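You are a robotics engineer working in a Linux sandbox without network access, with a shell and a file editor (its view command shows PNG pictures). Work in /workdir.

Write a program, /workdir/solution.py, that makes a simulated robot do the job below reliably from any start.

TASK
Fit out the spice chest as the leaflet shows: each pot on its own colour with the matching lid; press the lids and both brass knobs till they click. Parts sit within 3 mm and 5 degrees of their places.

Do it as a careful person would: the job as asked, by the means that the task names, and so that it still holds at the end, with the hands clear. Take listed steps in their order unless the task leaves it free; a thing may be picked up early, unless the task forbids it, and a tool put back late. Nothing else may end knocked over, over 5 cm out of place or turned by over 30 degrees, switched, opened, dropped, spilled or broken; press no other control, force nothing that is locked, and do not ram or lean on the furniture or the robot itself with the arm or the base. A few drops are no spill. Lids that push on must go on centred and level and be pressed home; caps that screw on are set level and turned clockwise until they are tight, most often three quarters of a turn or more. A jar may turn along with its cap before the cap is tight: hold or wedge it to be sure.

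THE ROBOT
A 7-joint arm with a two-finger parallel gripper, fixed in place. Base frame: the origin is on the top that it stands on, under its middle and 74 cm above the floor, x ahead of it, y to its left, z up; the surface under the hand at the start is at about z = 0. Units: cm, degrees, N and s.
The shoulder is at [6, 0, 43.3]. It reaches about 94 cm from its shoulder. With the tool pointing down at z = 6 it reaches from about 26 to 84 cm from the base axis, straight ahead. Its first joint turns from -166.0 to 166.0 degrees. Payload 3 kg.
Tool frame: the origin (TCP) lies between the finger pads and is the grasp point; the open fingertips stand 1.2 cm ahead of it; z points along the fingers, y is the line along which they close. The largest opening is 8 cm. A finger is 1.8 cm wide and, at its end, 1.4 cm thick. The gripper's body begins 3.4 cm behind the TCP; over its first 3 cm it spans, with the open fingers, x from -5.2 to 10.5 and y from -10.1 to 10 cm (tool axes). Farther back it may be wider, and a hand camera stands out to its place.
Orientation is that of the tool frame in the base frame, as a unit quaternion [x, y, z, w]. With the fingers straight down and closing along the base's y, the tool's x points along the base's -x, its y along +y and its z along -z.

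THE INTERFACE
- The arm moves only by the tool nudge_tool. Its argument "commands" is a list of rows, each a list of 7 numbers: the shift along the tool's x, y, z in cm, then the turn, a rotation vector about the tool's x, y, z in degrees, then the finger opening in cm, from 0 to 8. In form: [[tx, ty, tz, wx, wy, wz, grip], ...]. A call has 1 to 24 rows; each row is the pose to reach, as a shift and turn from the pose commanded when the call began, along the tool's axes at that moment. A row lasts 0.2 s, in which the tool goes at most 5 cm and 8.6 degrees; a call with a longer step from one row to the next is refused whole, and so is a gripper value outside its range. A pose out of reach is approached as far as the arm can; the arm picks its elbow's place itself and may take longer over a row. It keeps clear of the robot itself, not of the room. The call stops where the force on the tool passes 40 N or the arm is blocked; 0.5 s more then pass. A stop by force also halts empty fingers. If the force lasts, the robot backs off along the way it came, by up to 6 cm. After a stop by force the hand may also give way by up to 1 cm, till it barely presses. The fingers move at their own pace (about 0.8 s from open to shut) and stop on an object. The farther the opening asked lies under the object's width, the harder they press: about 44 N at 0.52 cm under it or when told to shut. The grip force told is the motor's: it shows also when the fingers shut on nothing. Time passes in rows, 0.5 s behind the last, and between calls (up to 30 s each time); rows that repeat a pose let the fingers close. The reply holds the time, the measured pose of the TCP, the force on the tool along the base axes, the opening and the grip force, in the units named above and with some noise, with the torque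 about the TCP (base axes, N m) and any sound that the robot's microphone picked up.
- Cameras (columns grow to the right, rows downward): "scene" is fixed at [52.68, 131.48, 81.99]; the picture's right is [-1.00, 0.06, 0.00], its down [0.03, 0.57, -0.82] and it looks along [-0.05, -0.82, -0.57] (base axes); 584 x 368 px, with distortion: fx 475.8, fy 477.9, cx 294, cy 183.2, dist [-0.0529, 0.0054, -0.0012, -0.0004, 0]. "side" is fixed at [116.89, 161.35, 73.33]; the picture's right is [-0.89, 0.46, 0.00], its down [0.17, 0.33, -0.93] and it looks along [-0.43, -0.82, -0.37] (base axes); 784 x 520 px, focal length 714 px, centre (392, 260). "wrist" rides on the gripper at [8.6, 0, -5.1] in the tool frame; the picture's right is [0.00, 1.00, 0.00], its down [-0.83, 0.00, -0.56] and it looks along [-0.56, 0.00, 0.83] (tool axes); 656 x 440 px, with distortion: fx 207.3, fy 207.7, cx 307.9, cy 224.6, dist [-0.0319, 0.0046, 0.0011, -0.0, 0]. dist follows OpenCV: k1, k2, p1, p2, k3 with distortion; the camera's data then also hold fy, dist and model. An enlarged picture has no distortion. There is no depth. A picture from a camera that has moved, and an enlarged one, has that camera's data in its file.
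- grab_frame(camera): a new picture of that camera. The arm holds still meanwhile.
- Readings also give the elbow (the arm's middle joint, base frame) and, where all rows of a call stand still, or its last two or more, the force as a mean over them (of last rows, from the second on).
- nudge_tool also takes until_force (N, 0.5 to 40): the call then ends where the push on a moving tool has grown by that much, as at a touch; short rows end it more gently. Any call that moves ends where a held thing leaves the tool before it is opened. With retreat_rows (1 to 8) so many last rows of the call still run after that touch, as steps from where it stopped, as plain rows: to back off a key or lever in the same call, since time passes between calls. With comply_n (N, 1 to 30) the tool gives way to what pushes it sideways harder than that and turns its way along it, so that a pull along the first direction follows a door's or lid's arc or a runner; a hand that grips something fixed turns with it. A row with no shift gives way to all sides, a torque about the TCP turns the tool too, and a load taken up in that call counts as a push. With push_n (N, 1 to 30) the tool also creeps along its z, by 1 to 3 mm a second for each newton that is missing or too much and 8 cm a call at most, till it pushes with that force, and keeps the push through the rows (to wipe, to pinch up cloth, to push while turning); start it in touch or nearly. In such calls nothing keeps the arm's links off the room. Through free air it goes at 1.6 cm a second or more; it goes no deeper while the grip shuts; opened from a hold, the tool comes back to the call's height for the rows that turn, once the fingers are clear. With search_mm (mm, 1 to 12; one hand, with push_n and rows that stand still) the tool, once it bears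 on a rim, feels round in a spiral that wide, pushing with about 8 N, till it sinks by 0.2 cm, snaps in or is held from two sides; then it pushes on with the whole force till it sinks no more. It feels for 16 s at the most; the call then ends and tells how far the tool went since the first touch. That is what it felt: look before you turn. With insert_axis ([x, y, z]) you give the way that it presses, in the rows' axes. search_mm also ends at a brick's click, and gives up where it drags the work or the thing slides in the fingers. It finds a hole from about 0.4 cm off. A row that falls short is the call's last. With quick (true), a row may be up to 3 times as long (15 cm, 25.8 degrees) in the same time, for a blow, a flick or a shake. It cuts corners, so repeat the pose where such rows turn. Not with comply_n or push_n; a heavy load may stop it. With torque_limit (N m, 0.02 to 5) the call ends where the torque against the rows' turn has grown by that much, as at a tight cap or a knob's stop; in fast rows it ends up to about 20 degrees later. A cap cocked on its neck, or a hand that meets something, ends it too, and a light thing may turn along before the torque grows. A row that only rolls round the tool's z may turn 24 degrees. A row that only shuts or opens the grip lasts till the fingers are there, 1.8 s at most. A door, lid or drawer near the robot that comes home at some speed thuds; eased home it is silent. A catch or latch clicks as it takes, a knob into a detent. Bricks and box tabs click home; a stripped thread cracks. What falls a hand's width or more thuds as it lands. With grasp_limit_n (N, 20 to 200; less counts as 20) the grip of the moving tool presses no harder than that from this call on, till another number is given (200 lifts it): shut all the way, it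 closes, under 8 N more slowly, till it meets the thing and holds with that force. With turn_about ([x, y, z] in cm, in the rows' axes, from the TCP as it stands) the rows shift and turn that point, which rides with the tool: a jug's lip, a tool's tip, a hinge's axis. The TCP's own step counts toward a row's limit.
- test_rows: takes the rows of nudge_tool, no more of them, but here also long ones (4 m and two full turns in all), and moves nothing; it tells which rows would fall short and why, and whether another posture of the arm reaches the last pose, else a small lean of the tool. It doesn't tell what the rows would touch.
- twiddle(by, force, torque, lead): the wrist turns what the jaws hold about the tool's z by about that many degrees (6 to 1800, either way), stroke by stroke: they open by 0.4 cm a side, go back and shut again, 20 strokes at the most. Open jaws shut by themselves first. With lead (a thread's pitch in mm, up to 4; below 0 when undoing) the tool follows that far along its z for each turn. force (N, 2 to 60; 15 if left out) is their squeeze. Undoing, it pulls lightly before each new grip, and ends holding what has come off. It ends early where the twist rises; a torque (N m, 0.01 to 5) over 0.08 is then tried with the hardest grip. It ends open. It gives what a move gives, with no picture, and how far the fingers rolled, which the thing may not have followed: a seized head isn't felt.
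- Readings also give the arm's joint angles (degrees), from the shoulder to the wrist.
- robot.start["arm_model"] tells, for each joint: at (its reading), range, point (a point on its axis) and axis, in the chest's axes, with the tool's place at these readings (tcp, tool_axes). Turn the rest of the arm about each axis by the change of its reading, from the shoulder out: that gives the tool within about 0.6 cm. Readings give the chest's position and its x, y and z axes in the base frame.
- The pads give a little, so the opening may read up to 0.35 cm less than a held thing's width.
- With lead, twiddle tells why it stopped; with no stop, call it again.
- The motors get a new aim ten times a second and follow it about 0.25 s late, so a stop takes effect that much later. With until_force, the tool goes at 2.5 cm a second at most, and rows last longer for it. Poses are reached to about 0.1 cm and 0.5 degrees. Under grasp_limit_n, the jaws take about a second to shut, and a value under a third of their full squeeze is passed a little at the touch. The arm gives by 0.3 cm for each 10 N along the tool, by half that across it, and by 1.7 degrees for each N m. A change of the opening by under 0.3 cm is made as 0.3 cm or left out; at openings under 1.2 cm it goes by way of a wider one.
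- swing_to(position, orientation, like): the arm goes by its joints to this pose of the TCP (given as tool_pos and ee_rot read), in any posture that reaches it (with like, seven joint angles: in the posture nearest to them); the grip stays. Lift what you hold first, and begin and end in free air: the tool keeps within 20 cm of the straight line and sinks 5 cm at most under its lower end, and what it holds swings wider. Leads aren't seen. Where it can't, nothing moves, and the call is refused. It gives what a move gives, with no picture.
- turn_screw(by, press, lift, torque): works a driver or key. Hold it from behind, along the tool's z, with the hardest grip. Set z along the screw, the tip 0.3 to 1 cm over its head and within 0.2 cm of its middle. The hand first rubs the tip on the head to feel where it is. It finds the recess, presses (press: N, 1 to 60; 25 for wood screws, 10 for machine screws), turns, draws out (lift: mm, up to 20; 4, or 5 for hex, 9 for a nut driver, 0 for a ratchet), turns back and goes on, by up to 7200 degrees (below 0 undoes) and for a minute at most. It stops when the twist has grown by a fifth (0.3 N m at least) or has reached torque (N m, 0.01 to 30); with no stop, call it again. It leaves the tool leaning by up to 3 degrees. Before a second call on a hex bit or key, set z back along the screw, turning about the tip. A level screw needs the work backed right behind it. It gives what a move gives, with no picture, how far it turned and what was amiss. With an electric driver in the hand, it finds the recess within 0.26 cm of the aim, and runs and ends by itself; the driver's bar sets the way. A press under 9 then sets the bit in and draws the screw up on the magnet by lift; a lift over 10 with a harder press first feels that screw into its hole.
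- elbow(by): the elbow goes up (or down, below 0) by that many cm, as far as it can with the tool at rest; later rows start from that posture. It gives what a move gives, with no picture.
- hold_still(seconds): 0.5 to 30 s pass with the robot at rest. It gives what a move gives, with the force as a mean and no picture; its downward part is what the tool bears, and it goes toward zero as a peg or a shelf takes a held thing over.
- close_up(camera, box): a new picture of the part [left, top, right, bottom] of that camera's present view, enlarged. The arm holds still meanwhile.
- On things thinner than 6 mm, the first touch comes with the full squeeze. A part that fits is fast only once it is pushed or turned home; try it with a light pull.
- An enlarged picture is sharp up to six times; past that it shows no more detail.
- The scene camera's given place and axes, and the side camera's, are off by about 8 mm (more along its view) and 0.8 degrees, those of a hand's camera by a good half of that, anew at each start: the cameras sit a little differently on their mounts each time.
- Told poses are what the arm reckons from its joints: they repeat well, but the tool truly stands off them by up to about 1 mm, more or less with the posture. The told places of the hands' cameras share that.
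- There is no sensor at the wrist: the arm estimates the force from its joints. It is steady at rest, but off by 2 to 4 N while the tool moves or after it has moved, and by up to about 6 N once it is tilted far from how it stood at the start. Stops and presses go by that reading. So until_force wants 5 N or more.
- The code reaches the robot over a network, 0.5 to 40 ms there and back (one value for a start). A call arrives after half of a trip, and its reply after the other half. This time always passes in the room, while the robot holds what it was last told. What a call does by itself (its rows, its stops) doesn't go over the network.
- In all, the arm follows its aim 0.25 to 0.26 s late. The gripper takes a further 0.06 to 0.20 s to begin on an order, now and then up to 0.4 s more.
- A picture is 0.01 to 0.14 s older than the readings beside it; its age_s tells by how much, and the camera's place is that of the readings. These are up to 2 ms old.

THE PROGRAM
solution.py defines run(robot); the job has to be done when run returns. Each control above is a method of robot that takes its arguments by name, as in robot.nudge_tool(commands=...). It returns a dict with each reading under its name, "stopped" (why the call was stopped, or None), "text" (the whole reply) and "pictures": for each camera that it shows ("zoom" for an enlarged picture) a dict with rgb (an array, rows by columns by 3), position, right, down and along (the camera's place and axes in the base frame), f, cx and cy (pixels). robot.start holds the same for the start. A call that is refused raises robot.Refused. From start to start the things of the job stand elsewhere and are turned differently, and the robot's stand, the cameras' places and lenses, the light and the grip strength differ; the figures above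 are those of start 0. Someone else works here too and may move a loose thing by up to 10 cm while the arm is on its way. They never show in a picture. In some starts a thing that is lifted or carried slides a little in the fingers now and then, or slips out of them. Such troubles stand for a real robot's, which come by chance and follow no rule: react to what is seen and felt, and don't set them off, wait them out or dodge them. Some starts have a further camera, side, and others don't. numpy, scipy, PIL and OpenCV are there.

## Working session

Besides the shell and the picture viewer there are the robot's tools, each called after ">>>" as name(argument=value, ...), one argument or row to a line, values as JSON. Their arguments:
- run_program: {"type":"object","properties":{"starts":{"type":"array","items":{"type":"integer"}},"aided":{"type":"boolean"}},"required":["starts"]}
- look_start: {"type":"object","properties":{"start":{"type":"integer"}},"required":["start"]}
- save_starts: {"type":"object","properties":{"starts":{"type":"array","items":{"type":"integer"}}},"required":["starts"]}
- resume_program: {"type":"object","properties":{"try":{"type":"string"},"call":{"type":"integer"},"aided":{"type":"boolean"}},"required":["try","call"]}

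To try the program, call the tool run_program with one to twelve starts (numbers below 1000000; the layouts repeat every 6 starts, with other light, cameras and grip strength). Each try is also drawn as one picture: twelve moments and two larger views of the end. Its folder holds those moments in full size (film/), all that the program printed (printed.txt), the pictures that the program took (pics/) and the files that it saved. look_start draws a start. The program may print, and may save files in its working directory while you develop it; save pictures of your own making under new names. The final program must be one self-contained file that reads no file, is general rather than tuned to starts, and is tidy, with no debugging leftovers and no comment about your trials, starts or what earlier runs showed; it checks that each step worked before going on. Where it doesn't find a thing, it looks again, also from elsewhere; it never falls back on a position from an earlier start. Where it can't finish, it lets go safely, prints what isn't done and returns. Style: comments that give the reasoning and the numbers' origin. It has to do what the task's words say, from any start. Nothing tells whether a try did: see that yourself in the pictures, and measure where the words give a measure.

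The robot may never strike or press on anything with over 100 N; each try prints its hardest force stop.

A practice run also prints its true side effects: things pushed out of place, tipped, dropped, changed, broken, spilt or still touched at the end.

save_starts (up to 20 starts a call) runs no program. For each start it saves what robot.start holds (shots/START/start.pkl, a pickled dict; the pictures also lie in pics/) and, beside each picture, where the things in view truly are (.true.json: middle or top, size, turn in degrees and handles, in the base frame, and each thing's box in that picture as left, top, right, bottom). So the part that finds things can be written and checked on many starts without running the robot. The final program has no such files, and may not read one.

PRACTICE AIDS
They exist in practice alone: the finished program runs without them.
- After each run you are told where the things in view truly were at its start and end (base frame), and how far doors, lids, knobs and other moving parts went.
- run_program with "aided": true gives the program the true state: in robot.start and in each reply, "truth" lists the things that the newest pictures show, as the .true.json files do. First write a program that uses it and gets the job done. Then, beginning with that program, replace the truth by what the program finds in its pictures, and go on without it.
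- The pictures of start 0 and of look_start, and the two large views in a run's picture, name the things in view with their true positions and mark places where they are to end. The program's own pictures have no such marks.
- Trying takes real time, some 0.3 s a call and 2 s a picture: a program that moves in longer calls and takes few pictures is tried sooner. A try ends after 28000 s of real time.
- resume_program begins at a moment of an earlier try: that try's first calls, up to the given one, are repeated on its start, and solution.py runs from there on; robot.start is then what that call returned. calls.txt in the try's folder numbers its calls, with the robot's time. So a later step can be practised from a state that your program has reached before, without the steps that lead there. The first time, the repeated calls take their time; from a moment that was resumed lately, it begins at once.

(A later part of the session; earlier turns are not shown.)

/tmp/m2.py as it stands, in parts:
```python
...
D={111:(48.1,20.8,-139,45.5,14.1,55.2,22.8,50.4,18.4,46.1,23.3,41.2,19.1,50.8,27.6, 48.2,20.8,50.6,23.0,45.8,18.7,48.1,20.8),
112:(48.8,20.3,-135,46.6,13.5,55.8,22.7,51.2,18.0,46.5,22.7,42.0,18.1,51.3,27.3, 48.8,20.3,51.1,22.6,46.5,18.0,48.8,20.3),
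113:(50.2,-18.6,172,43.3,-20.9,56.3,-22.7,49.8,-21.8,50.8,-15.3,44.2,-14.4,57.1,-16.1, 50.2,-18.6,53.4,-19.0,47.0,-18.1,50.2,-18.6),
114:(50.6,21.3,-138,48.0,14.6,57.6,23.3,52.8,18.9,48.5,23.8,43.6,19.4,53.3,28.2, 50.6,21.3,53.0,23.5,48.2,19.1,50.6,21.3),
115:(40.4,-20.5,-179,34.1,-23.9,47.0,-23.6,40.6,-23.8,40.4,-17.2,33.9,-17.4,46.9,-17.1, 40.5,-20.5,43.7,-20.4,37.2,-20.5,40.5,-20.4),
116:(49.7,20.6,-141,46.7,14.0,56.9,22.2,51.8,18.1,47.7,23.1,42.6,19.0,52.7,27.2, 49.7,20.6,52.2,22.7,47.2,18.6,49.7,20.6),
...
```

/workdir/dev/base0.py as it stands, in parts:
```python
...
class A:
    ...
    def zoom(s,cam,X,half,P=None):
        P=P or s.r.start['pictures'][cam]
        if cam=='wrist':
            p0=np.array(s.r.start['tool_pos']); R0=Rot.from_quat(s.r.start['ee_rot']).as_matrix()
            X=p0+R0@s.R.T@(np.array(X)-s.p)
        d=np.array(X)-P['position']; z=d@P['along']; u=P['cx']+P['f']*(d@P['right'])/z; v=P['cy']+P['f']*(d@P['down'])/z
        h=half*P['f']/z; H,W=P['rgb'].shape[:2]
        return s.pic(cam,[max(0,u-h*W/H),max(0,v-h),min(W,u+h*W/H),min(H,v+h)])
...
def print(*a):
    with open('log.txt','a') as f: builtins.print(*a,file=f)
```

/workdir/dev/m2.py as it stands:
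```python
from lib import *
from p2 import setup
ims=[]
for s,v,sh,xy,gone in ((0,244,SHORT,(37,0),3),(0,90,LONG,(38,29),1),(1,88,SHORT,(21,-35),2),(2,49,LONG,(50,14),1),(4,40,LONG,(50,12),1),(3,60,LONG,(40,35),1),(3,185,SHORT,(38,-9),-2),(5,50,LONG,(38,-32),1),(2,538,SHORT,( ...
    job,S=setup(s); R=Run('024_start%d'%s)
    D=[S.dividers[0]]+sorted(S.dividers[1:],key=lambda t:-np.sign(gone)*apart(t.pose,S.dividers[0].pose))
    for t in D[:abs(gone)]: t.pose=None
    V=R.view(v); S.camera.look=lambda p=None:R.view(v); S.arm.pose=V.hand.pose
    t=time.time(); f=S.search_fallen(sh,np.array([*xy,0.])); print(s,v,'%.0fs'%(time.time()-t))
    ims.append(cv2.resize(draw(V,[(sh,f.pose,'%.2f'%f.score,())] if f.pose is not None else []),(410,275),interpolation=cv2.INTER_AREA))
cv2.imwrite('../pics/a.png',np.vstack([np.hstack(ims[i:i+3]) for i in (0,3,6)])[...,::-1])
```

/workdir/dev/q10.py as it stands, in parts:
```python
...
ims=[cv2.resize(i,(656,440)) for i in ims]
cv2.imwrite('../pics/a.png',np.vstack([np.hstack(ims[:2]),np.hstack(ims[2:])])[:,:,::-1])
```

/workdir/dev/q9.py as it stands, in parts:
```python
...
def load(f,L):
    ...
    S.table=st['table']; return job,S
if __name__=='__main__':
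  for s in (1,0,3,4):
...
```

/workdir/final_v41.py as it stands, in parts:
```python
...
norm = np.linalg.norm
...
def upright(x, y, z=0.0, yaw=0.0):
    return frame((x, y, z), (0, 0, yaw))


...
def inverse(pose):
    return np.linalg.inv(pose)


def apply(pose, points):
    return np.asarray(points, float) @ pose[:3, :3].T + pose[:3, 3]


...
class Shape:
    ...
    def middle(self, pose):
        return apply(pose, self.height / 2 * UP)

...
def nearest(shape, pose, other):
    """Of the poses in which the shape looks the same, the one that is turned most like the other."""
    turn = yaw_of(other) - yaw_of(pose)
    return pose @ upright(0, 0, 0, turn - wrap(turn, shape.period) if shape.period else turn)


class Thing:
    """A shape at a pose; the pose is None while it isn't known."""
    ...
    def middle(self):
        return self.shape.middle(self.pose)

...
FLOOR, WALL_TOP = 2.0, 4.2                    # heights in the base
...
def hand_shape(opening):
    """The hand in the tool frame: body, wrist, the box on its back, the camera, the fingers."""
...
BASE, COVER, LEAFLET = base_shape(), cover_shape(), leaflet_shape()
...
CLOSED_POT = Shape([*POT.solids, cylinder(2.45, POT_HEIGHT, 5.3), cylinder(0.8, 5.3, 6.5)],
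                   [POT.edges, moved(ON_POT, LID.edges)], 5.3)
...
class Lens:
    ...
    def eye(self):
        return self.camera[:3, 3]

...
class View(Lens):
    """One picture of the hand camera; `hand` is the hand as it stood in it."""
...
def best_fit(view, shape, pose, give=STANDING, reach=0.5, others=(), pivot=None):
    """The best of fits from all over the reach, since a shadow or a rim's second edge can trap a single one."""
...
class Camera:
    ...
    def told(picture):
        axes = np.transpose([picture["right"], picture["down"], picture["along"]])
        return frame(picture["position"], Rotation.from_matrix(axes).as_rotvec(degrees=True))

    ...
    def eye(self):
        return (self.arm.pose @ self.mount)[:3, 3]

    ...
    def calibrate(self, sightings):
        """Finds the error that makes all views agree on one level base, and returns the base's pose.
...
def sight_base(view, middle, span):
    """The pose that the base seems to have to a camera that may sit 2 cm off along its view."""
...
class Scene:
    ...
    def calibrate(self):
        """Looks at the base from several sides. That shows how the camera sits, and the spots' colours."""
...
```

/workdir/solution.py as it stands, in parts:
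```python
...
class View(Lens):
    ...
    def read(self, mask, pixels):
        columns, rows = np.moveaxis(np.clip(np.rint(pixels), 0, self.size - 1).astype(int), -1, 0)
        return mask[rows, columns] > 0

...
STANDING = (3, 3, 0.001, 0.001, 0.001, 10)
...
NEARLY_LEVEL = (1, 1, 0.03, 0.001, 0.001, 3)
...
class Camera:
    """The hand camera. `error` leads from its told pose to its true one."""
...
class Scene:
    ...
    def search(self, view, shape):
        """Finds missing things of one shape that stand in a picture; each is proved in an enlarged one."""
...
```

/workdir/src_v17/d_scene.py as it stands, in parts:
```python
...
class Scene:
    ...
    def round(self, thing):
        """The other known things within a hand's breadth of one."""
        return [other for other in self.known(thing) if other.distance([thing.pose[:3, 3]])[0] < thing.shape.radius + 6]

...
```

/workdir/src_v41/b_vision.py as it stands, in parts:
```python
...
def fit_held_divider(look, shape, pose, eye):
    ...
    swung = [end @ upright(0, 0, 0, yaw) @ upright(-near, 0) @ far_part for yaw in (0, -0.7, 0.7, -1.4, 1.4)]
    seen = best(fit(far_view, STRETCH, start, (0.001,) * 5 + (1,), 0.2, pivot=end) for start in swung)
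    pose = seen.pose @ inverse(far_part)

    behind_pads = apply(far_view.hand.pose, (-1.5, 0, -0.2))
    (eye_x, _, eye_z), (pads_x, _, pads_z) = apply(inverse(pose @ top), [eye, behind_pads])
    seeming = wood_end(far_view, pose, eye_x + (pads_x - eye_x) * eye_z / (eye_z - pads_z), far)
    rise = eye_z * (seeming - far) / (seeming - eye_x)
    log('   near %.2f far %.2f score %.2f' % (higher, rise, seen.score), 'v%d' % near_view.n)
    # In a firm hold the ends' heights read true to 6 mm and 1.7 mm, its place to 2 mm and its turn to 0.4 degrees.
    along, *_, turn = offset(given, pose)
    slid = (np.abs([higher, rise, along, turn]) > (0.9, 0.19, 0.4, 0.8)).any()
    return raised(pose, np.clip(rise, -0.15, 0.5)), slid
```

```bash
cd /workdir; python3 - <<'E'
import re
s=open('solution.py').read()
def show(name):
    m=re.search(r'    def '+name+r'\(.*?(?=\n    def |\nclass |\ndef |\Z)',s,re.S); print(m.group(0))
print(re.search(r'\nclass Camera.*?(?=\nclass |\ndef )',s,re.S).group(0))
show('calibrate'); show('sight_base'); show('before')
for n in ['fit','best_fit']: print(re.search(r'\ndef '+n+r'\(.*?(?=\nclass |\ndef )',s,re.S).group(0))
print(re.findall(r'^(?:STANDING|NEARLY_LEVEL).*',s,re.M))
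E
head -40 runs/055_start118/calls.txt | tr '\n' ';'; ls runs/055_start118/pics | grep png | sort -n | head -24 | tr '\n' ' '; ls runs/055_start118/pics | grep -c png; cat runs/055_start118/pics/685_wrist.json
```

```text
class Camera:
    """The hand camera. `error` leads from its told pose to its true one."""

    def __init__(self, arm):
        self.arm, self.error = arm, np.eye(4)
        self.whole = arm.robot.start["pictures"]["wrist"]
        self.told_mount = inverse(arm.pose) @ self.told(self.whole)

    @staticmethod
    def told(picture):
        axes = np.transpose([picture["right"], picture["down"], picture["along"]])
        return frame(picture["position"], Rotation.from_matrix(axes).as_rotvec(degrees=True))

    @property
    def mount(self):
        return self.told_mount @ self.error

    @property
    def eye(self):
        return (self.arm.pose @ self.mount)[:3, 3]

    def look(self, points=None):
        """A new picture, enlarged to the points if any are given."""
        lens = Lens(self.whole, self.arm.pose @ self.mount)
        box = None
        if points is not None:
            pixels = lens.project(points)
            low, high = pixels.min(axis=0), pixels.max(axis=0)
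            # Past six times an enlarged picture gains no detail.
            half = max(1.4 * ((high - low) / lens.size).max(), 1 / 6) * lens.size / 2
            if half[0] < 0.4 * lens.size[0]:
                middle = np.clip((low + high) / 2, half, lens.size - half)
                box = np.r_[middle - half, middle + half].astype(int).tolist()
        robot = self.arm.robot
        reply = robot.close_up(camera="wrist", box=box) if box else robot.grab_frame(camera="wrist")
        self.arm.listen(reply)
        picture = reply["pictures"]["zoom" if box else "wrist"]
        return View(picture, self.told(picture) @ self.error, self.arm.hand)

    def calibrate(self, sightings):
        """Finds the error that makes all views agree on one level base, and returns the base's pose.

        Each sighting is a view and the pose that the base seemed to have in it.
        """
        points, start = BASE.edges[::12, :3], sightings[0][1]

        def base(values):
            return upright(*start[:2, 3], 0, yaw_of(start)) @ upright(*values[6:])

        def misses(values):
            rows = []
            for view, seeming in sightings:
                seen = apply(inverse(view.camera) @ seeming, points)
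                due = apply(inverse(self.told(view.picture) @ frame(values[:3], values[3:6])) @ base(values), points)
                rows.append(seen / norm(seen, axis=1, keepdims=True) * norm(due, axis=1, keepdims=True) - due)
            return np.ravel(rows)

        def weighed(values):
            # A view is good to 0.4 mm, the camera's told pose to 5 mm and half a degree, the table's height to 1 mm.
            return np.r_[misses(values) / 0.04 / len(points) ** 0.5,
                         values[:6] / (0.4, 0.4, 0.7, 0.45, 0.45, 0.45), values[8] / 0.1]

        values = least_squares(weighed, np.zeros(10)).x
        if misses(values).std() > 0.08:
            raise Trouble("the views of the base don't agree")
        self.error = frame(values[:3], values[3:6])
        return base(values)


# ------------------------------------------------------------------------------------- scene

# The leaflet's order of the colours, with each one's red, green and blue against a mid grey.
COLOURS = {"brown": (0.85, 0.5, 0.35), "yellow": (1.6, 1.15, 0.2), "red": (1.4, 0.3, 0.25),
           "black": (0.35, 0.35, 0.35), "green": (0.4, 0.85, 0.35), "white": (1.7, 1.6, 1.5)}

# The range of a part's hues, from the dividers' wood. A sheen takes up to 0.5 off that wood's warmth;
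# teak is less green by 0.11 or more, and brass is both warmer and greener.
HUES = {LONG: [(-0.5, -0.055), (0.2, 0.055)], KNOB: [(0, -0.03), (4, 1.5)]}
HUES[SHORT] = HUES[LONG]

FACES = {POT: ring(1.5, 3.0), LID: ring(1.6, 0.9)}      # where a pot's or lid's colour is read

# Where the survey looks from: bearing from the work, distance from the shoulder's axis, lean.
# Far out it keeps to the work's own bearing, since walls may stand to either side.
OUTLOOKS = [(0, 48, 22), (8, 73, 12), (-35, 38, 30), (-70, 38, 30), (25, 38, 30), (-4, 74, 8),
            (0, 36, 40), (20, 70, 15), (-45, 45, 15), (65, 38, 30)]
OUTLOOK_HEIGHT = 31                           # over the leaflet's top, which is at 27
CLEAR = 2.0                                   # the gap that a swinging hand keeps


    def calibrate(self, sightings):
        """Finds the error that makes all views agree on one level base, and returns the base's pose.

        Each sighting is a view and the pose that the base seemed to have in it.
        """
        points, start = BASE.edges[::12, :3], sightings[0][1]

        def base(values):
            return upright(*start[:2, 3], 0, yaw_of(start)) @ upright(*values[6:])

        def misses(values):
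            rows = []
            for view, seeming in sightings:
                seen = apply(inverse(view.camera) @ seeming, points)
                due = apply(inverse(self.told(view.picture) @ frame(values[:3], values[3:6])) @ base(values), points)
                rows.append(seen / norm(seen, axis=1, keepdims=True) * norm(due, axis=1, keepdims=True) - due)
            return np.ravel(rows)

        def weighed(values):
            # A view is good to 0.4 mm, the camera's told pose to 5 mm and half a degree, the table's height to 1 mm.
            return np.r_[misses(values) / 0.04 / len(points) ** 0.5,
                         values[:6] / (0.4, 0.4, 0.7, 0.45, 0.45, 0.45), values[8] / 0.1]

        values = least_squares(weighed, np.zeros(10)).x
        if misses(values).std() > 0.08:
            raise Trouble("the views of the base don't agree")
        self.error = frame(values[:3], values[3:6])
        return base(values)


# ------------------------------------------------------------------------------------- scene

# The leaflet's order of the colours, with each one's red, green and blue against a mid grey.
COLOURS = {"brown": (0.85, 0.5, 0.35), "yellow": (1.6, 1.15, 0.2), "red": (1.4, 0.3, 0.25),
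           "black": (0.35, 0.35, 0.35), "green": (0.4, 0.85, 0.35), "white": (1.7, 1.6, 1.5)}

# The range of a part's hues, from the dividers' wood. A sheen takes up to 0.5 off that wood's warmth;
# teak is less green by 0.11 or more, and brass is both warmer and greener.
HUES = {LONG: [(-0.5, -0.055), (0.2, 0.055)], KNOB: [(0, -0.03), (4, 1.5)]}
HUES[SHORT] = HUES[LONG]

FACES = {POT: ring(1.5, 3.0), LID: ring(1.6, 0.9)}      # where a pot's or lid's colour is read

# Where the survey looks from: bearing from the work, distance from the shoulder's axis, lean.
# Far out it keeps to the work's own bearing, since walls may stand to either side.
OUTLOOKS = [(0, 48, 22), (8, 73, 12), (-35, 38, 30), (-70, 38, 30), (25, 38, 30), (-4, 74, 8),
            (0, 36, 40), (20, 70, 15), (-45, 45, 15), (65, 38, 30)]
OUTLOOK_HEIGHT = 31                           # over the leaflet's top, which is at 27
CLEAR = 2.0                                   # the gap that a swinging hand keeps


1 0.8 s nudge_tool;2 3.2 s swing_to;3 3.2 s grab_frame;4 6.0 s swing_to;5 6.0 s grab_frame;6 9.0 s swing_to;7 9.0 s grab_frame;8 12.3 s swing_to;9 12.3 s grab_frame;10 15.5 s swing_to;11 15.5 s close_up;12 18.8 s swing_to;13 18.8 s grab_frame;14 21.9 s swing_to;15 21.9 s close_up;16 26.3 s swing_to;17 26.4 s grab_frame;18 29.3 s nudge_tool;19 33.7 s swing_to;20 33.7 s grab_frame;21 34.4 s grab_frame;22 35.3 s close_up;23 35.9 s close_up;24 36.6 s close_up;25 36.6 s close_up;26 36.9 s close_up;27 37.0 s close_up;28 37.0 s close_up;29 37.0 s close_up;30 37.1 s close_up;31 37.1 s close_up;32 37.2 s close_up;33 37.2 s close_up;34 37.3 s close_up;35 37.4 s close_up;36 37.4 s close_up;37 37.4 s close_up;38 37.5 s close_up;39 37.8 s close_up;40 37.9 s close_up;000_scene.png 000_side.png 000_wrist.png 003_wrist.png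 006_wrist.png 008_wrist.png 011_wrist.png 013_zoom.png 016_wrist.png 018_zoom.png 021_wrist.png 025_wrist.png 026_wrist.png 027_zoom.png 028_zoom.png 029_zoom.png 030_zoom.png 031_zoom.png 032_zoom.png 033_zoom.png 034_zoom.png 035_zoom.png 036_zoom.png 037_zoom.png 318
{"position": [21.09, 6.17, 16.21], "right": [0.0004, 1.0, -0.0019], "down": [0.9226, -0.0012, -0.3857], "along": [-0.3857, -0.0016, -0.9226], "f": 207.3, "cx": 307.9, "cy": 224.6, "fy": 207.7, "dist": [-0.0319, 0.0046, 0.0011, -0.0, 0], "model": "radial", "age_s": 0.047}Traceback (most recent call last):
  File "<stdin>", line 6, in <module>
  File "<stdin>", line 4, in show
AttributeError: 'NoneType' object has no attribute 'group'
```

```bash
cd /workdir; python3 - <<'E'
import re
s=open('src/d_scene.py').read()
m=re.search(r'    def calibrate\(self\).*?(?=\n    def |\nclass |\ndef |\Z)',s,re.S); print(m.group(0))
s=open('solution.py').read()
for n in ['fit','best_fit']: print(re.search(r'\ndef '+n+r'\(.*?"""(?s:.*?)"""',s,re.S).group(0))
print(re.findall(r'^(?:STANDING|NEARLY_LEVEL).*',s,re.M))
E
python3 - <<'E'
import glob,json
for f in sorted(glob.glob('/workdir/runs/055_start118/pics/*.json'),key=lambda p:int(p.split('/')[-1].split('_')[0]))[-62:-25]:
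    j=json.load(open(f)); print(f.split('/')[-1][:-5],j['position'],round(j['f']),end=' | ')
E
```

```text
    def calibrate(self):
        """Looks at the base from several sides. That shows how the camera sits, and the spots' colours."""
        def add(view):
            pose = sight_base(view, self.base.middle, 3)
            if pose is not None:
                sightings.append((view, nearest(BASE, pose, self.base.pose)))
                self.base.pose = self.camera.calibrate(sightings)

        sightings = [self.find_base()]
        self.base.pose = self.camera.calibrate(sightings)
        middle = self.base.pose[:3, 3]
        self.bearing = heading(middle - self.arm.shoulder)
        for turn in (-18, 18):
            add(self.overlook(*self.outlook_at(middle, turn)))
        for turn, lean, height in ((0, 0, 16), (-80, 20, 19), (0, 34, 17), (80, 20, 19), (160, 10, 18)):
            self.arm.swing(hand_pose(middle + height * UP, self.bearing + turn, lean))
            add(self.camera.look(self.base.skin))
        if len(sightings) < 7:
            raise Trouble("the base isn't where it was")
        tints = [np.median([read_tint(view, pose, ring(1.3, FLOOR, *spot), ring(2.3, FLOOR, *spot), 1.2)
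                            for view, pose in sightings], axis=0) for spot in SPOTS]
        self.spots = dict(zip(name_colours(tints, list(COLOURS)), SPOTS))
        for pin, side in zip(self.pins, SIDES):
            pin.pose = self.base.pose @ upright(side * PIN_X, 0, WALL_TOP + TAB)

    # Finding things


def fit(view, shape, pose, give=STANDING, reach=0.5, others=(), pivot=None):
    """Draws a shape's outline onto the picture's edges, from up to `reach` cm off.

    `give` holds for the axes of `pivot`, else for level ones at the shape's key outline.
    """

def best_fit(view, shape, pose, give=STANDING, reach=0.5, others=(), pivot=None):
    """The best of fits from all over the reach, since a shadow or a rim's second edge can trap a single one."""
['STANDING = (3, 3, 0.001, 0.001, 0.001, 10)', 'NEARLY_LEVEL = (1, 1, 0.03, 0.001, 0.001, 3)']
573_zoom [46.56, 22.82, 17.36] 711 | 575_zoom [46.6, 22.84, 16.73] 711 | 577_zoom [46.64, 22.86, 16.64] 711 | 583_zoom [48.33, 24.52, 22.97] 1032 | 586_wrist [43.56, 17.82, 39.22] 207 | 587_zoom [43.57, 17.87, 39.27] 369 | 588_zoom [43.57, 17.87, 39.26] 1234 | 589_zoom [43.57, 17.87, 39.27] 1231 | 590_zoom [43.57, 17.87, 39.26] 1238 | 591_zoom [43.57, 17.87, 39.27] 1237 | 592_zoom [43.57, 17.87, 39.26] 1241 | 593_zoom [43.57, 17.87, 39.26] 1239 | 596_wrist [56.68, 4.84, 19.01] 207 | 597_wrist [56.67, 4.84, 19.01] 207 | 600_wrist [56.77, 4.81, 11.99] 207 | 602_wrist [56.76, 4.81, 11.99] 207 | 604_wrist [56.66, 4.82, 18.96] 207 | 607_wrist [42.62, 14.23, 27.55] 207 | 608_wrist [42.64, 14.21, 27.52] 207 | 612_wrist [42.62, 14.22, 20.81] 207 | 614_wrist [42.63, 14.21, 20.12] 207 | 618_wrist [42.62, 14.18, 17.59] 207 | 621_wrist [42.67, 14.17, 16.22] 207 | 624_wrist [42.62, 14.19, 23.05] 207 | 628_wrist [21.22, -6.39, 16.18] 207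 | 629_zoom [21.2, -6.39, 16.18] 1243 | 632_zoom [15.81, -5.03, 12.14] 1233 | 634_zoom [15.78, -5.02, 12.12] 1233 | 636_zoom [21.23, -6.42, 16.23] 1233 | 647_zoom [56.88, 2.04, 16.21] 1243 | 651_wrist [60.7, -5.03, 13.66] 207 | 652_zoom [60.7, -5.02, 13.66] 1243 | 655_zoom [60.3, -4.86, 6.61] 1203 | 657_zoom [60.29, -4.86, 6.62] 1202 | 659_zoom [60.64, -5.0, 13.62] 1202 | 662_zoom [33.36, 4.95, 19.55] 1202 | 663_zoom [33.38, 4.95, 19.56] 357 | 
```

```bash
cd /workdir; cat > dev/r55.py <<'E'
# Re-measures the pots of a finished try from its saved pictures, and sets them beside the true places.
import sys,glob,json,re,importlib.util
sys.path.insert(0,'/workdir')
from final_v41 import *
from multiprocessing import Pool
exec(open('/tmp/m2.py').read().split('S=np')[0])
S=np.array([(-1,-1),(1,-1),(0,-1),(0,1),(-1,1),(1,1)])*(6.5,3.25)
MOUNT=np.eye(4); MOUNT[:3,:3]=Rotation.from_matrix(np.transpose([[0,1,0],[-.83,0,-.56],[-.56,0,.83]])).as_matrix(); MOUNT[:3,3]=8.6,0,-5.1
def one(k):
    v=D[k]; fs=sorted([f for f in glob.glob(f'/workdir/runs/055_start{k}/pics/*.json') if re.search('wrist|zoom',f)],key=lambda p:int(p.split('/')[-1].split('_')[0]))
    J=[json.load(open(f)) for f in fs]
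    cam=Camera.__new__(Camera); cam.error=np.eye(4)
    def view(i):
        p=dict(J[i],rgb=cv2.imread(fs[i][:-4]+'png')[:,:,::-1].copy()); t=cam.told(p)
        return View(p,t@cam.error,Thing(hand_shape(8),t@inverse(MOUNT)))
    base=upright(v[0],v[1],0,v[2]+180); sight=[]
    for i in range(1,10):
        w=view(i); p=sight_base(w,BASE.middle(base),3)
        if p is None: continue
        try: base=cam.calibrate(sight+[(w,nearest(BASE,p,base))]); sight.append((w,nearest(BASE,p,base)))
        except Trouble: pass
    # the last look over the chest: one whole picture and seven close-ups from the same place
    i=max(i for i in range(len(J)-7) if 'wrist' in fs[i] and all('zoom' in fs[j] and norm(np.subtract(J[j]['position'],J[i]['position']))<.3 and J[j]['position'][2]>28 for j in range(i+1,i+8)))
    pots=[Thing(CLOSED_POT,base@upright(*s,FLOOR)) for s in S]
    b=best_fit(view(i+1),BASE,base,STANDING,.8,pots).pose
    out=[]
    for n,j in zip(range(6),(0,2,1,4,3,5)):   # brown red yellow green black white -> picture order
        f=best_fit(view(i+2+j),CLOSED_POT,b@upright(*S[n],FLOOR),STANDING,.8,[Thing(BASE,b)]+pots[:n]+pots[n+1:])
        true=np.subtract(v[3+2*n:5+2*n],v[:2])-upright(0,0,0,v[2]+180)[:2,:2]@S[n]
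        out.append(np.r_[f.pose[:2,3]-apply(b,(*S[n],FLOOR))[:2],true,f[1]])
    return k,len(sight),np.array(out)
if __name__=='__main__':
    R=Pool(4).map(one,list(D)); np.set_printoptions(precision=1,suppress=True)
    for k,n,o in R: print(k,n,'seen',10*norm(o[:,:2],axis=1),'rounded truth',10*norm(o[:,2:4],axis=1),'score %.2f'%o[:,4].min())
    d=np.array([o[:,2:4]-o[:,:2] for _,_,o in R])*10
    print('difference rms per axis %.2f mm'%np.sqrt((d**2).mean()),' about each try\'s mean %.2f'%np.sqrt(((d-d.mean(1,keepdims=True))**2).mean()*1.2)); print(d.mean(1).T)
E
python3 dev/r55.py
```

```text
111 9 seen [1.3 0.8 1.4 0.9 1.6 1.1] rounded truth [1.7 2.  1.8 1.4 1.8 1.1] score 0.63
112 9 seen [1.7 1.  0.9 0.8 1.3 1.7] rounded truth [1.4 1.5 1.  1.  1.4 2.3] score 0.79
113 9 seen [0.6 0.9 1.  1.8 0.4 1.2] rounded truth [0.2 1.2 0.6 1.7 0.8 1.9] score 0.80
114 9 seen [0.9 0.2 0.3 1.6 1.  1.5] rounded truth [0.9 0.7 0.3 1.1 0.3 1.4] score 0.70
115 9 seen [1.  0.4 1.2 0.4 0.5 0.3] rounded truth [1.5 0.6 1.5 0.8 0.7 0.7] score 0.72
116 9 seen [0.3 1.1 0.6 0.6 0.1 0.3] rounded truth [0.2 1.1 0.6 0.5 0.4 0.2] score 0.73
117 9 seen [0.9 1.2 1.4 1.  0.7 0.6] rounded truth [1.7 1.1 2.3 1.4 0.6 0.9] score 0.79
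118 9 seen [1.  0.7 1.9 0.9 0.7 2.1] rounded truth [2.2 1.  2.2 1.  1.  2.9] score 0.75
119 9 seen [1.3 0.3 1.3 1.9 1.  1.4] rounded truth [1.2 0.3 1.5 1.5 1.1 1.4] score 0.81
120 9 seen [1.1 1.9 1.2 0.5 0.6 1.3] rounded truth [1.6 2.1 1.3 0.3 0.3 1.5] score 0.83
121 9 seen [0.5 0.4 1.8 1.3 0.7 0.7] rounded truth [1.5 1.5 2.9 1.6 1.6 1.6] score 0.82
122 9 seen [0.2 1.7 1.7 1.1 0.6 0.4] rounded truth [0.2 1.7 2.  0.9 0.4 0.2] score 0.79
difference rms per axis 0.45 mm  about each try's mean 0.33
[[ 0.3  0.  -0.2  0.1  0.6 -0.1  0.2 -0.3  0.   0.2  0.9  0.2]
 [ 0.4  0.2  0.3 -0.1  0.3 -0.1  0.3  0.6  0.1 -0.2  0.3 -0.1]]
```

```bash
cd /workdir; python3 - <<'E'
import glob,json,re,cv2,numpy as np
ims=[]
for k in range(111,123):
    fs=sorted([f for f in glob.glob(f'runs/055_start{k}/pics/*.json') if re.search('wrist|zoom',f)],key=lambda p:int(p.split('/')[-1].split('_')[0]))
    J=[json.load(open(f)) for f in fs]; n=np.linalg.norm
    i=max(i for i in range(len(J)-7) if 'wrist' in fs[i] and all('zoom' in fs[j] and n(np.subtract(J[j]['position'],J[i]['position']))<.3 and J[j]['position'][2]>28 for j in range(i+1,i+8)))
    a=cv2.imread(fs[i+1][:-4]+'png'); h,w=a.shape[:2]; a=cv2.resize(a[40:h-40,w//2-180:w//2+180],(230,230),interpolation=cv2.INTER_AREA)
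    # the last whole hand-camera picture that was taken before the second knob's close-ups
    b=cv2.imread([f for f in fs if 'wrist' in f][-1][:-4]+'png'); h,w=b.shape[:2]; b=cv2.resize(b[:,w//2-200:w//2+200],(209,230),interpolation=cv2.INTER_AREA)
    ims.append(cv2.putText(np.hstack([a,b]),str(k),(4,18),0,.6,(0,255,255),2))
cv2.imwrite('pics/a.png',np.vstack([np.hstack(ims[i:i+3]) for i in range(0,12,3)]))
E
cat runs/055_start1{11..22}/printed.txt | sort | uniq -c; cmp solution.py final_v41.py && echo "solution.py is the build that ran"
```

```text
     12 The spice chest is fitted out.
      1 black lid: things aren't as they were last seen
      1 brown pot: it slipped out of the fingers
      1 cover: things aren't as they were last seen
      1 red pot: things aren't as they were last seen
      2 second short divider: it has slid in the fingers
      1 white pot: it slipped out of the fingers
      1 yellow pot: things aren't as they were last seen
solution.py is the build that ran
```

View /workdir/pics/a.png

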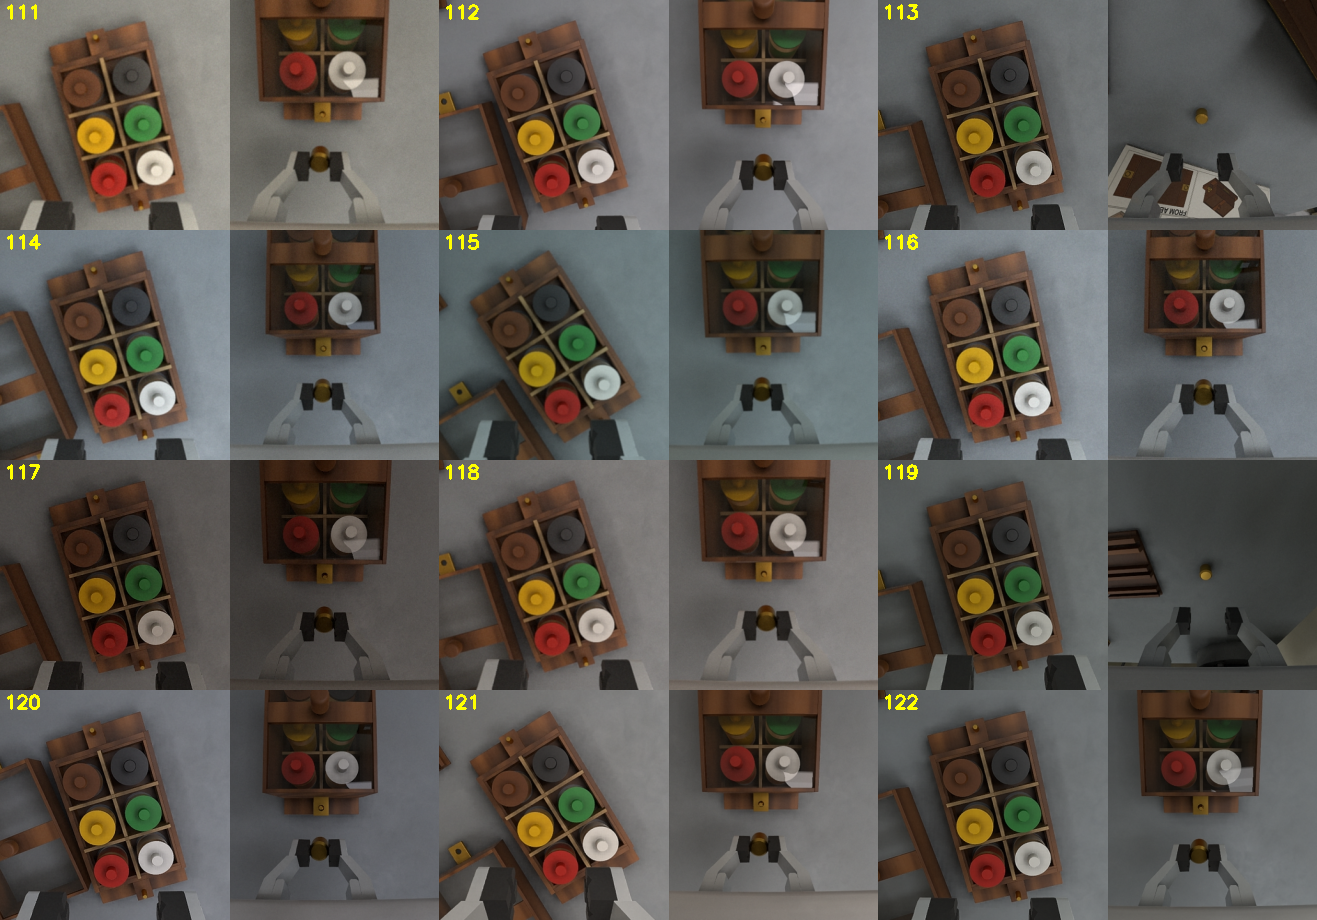

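View /workdir/runs/055_start121/film.png

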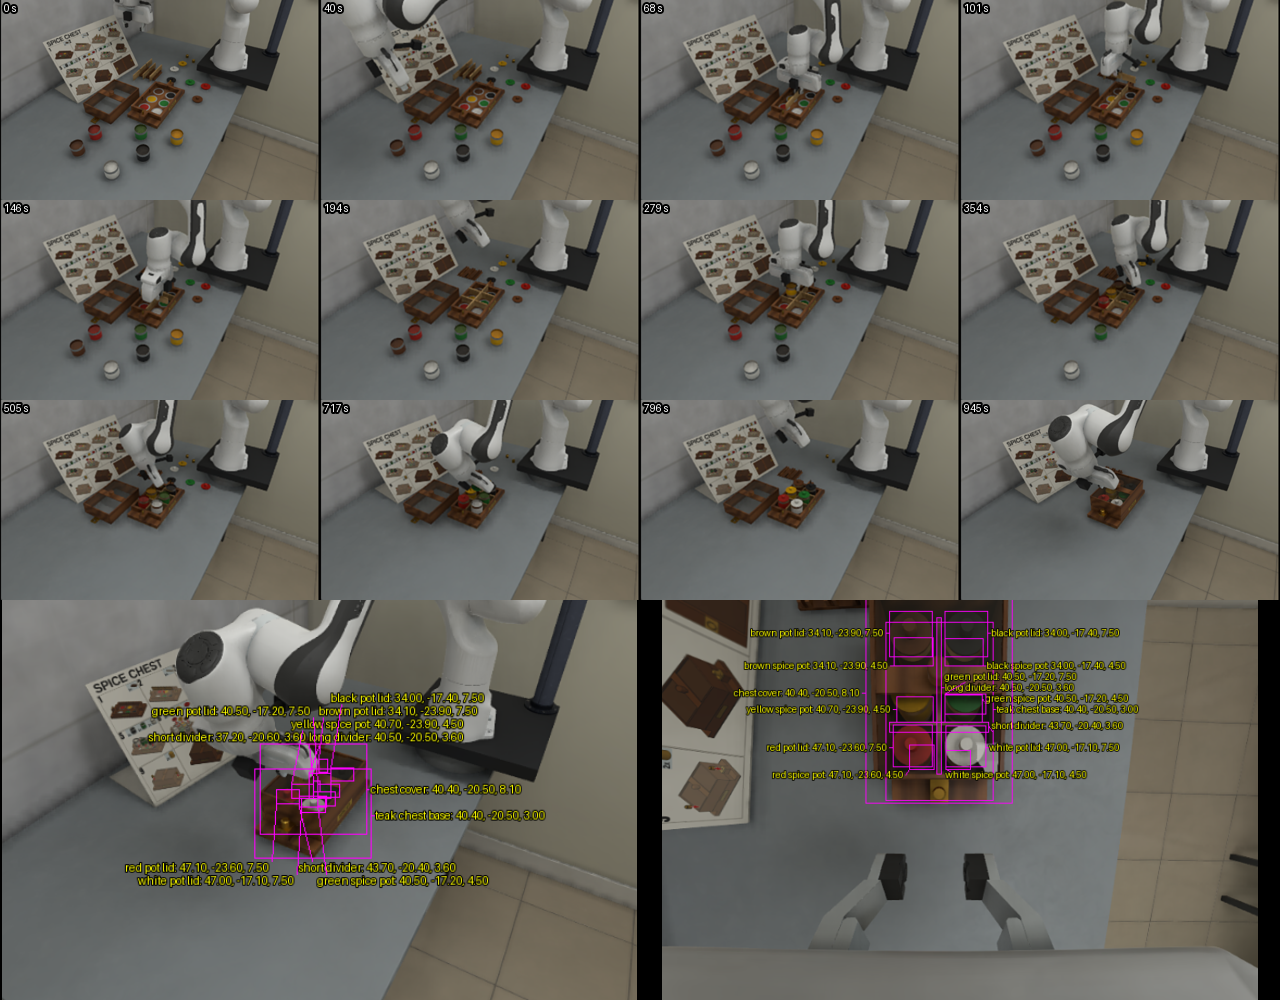

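```bash
cd /workdir; python3 - <<'E'
import glob,json,cv2,numpy as np
exec(open('/tmp/m2.py').read().split('S=np')[0])
ims=[]
for k,v in D.items():
    fs=sorted(glob.glob(f'runs/055_start{k}/pics/*zoom.json'),key=lambda p:int(p.split('/')[-1].split('_')[0]))
    a=np.radians(v[2]+180); row=[]
    for s in (-1,1):
        p=np.array([v[0]+s*12.5*np.cos(a),v[1]+s*12.5*np.sin(a),5.5])
        for f in fs[::-1]:
            j=json.load(open(f)); d=p-j['position']; z=d@j['along']
            im=cv2.imread(f[:-4]+'png'); h,w=im.shape[:2]
            u,t=j['f']*(d@j['right'])/z+j['cx'],j['f']*(d@j['down'])/z+j['cy']
            if j['f']>900 and z>0 and abs(u-w/2)<100 and abs(t-h/2)<100: break
        row.append(cv2.resize(im[:,w//2-150:w//2+150],(160,235),interpolation=cv2.INTER_AREA))
    ims.append(cv2.putText(np.hstack(row+[np.zeros((235,6,3),np.uint8)]),str(k),(4,18),0,.6,(0,255,255),2))
cv2.imwrite('pics/a.png',np.vstack([np.hstack(ims[i:i+4]) for i in range(0,12,4)]))
E
```

```text
(no output)
```

View /workdir/pics/a.png

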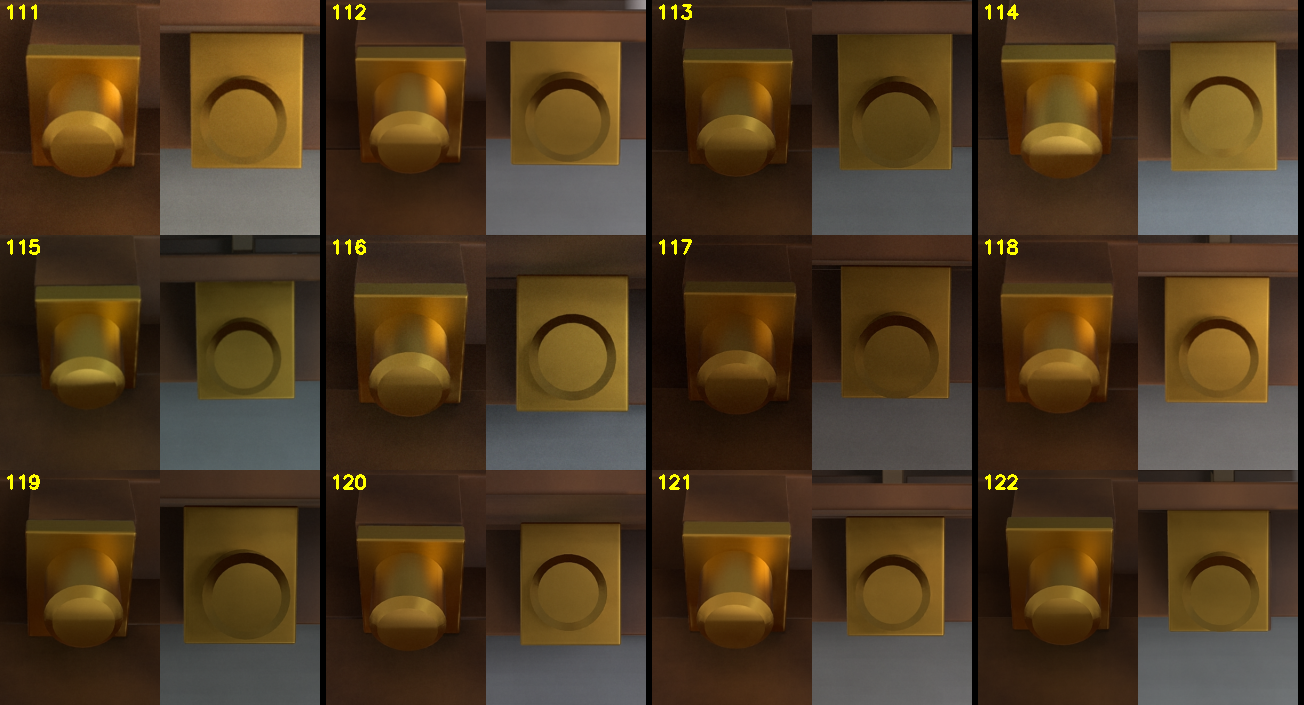

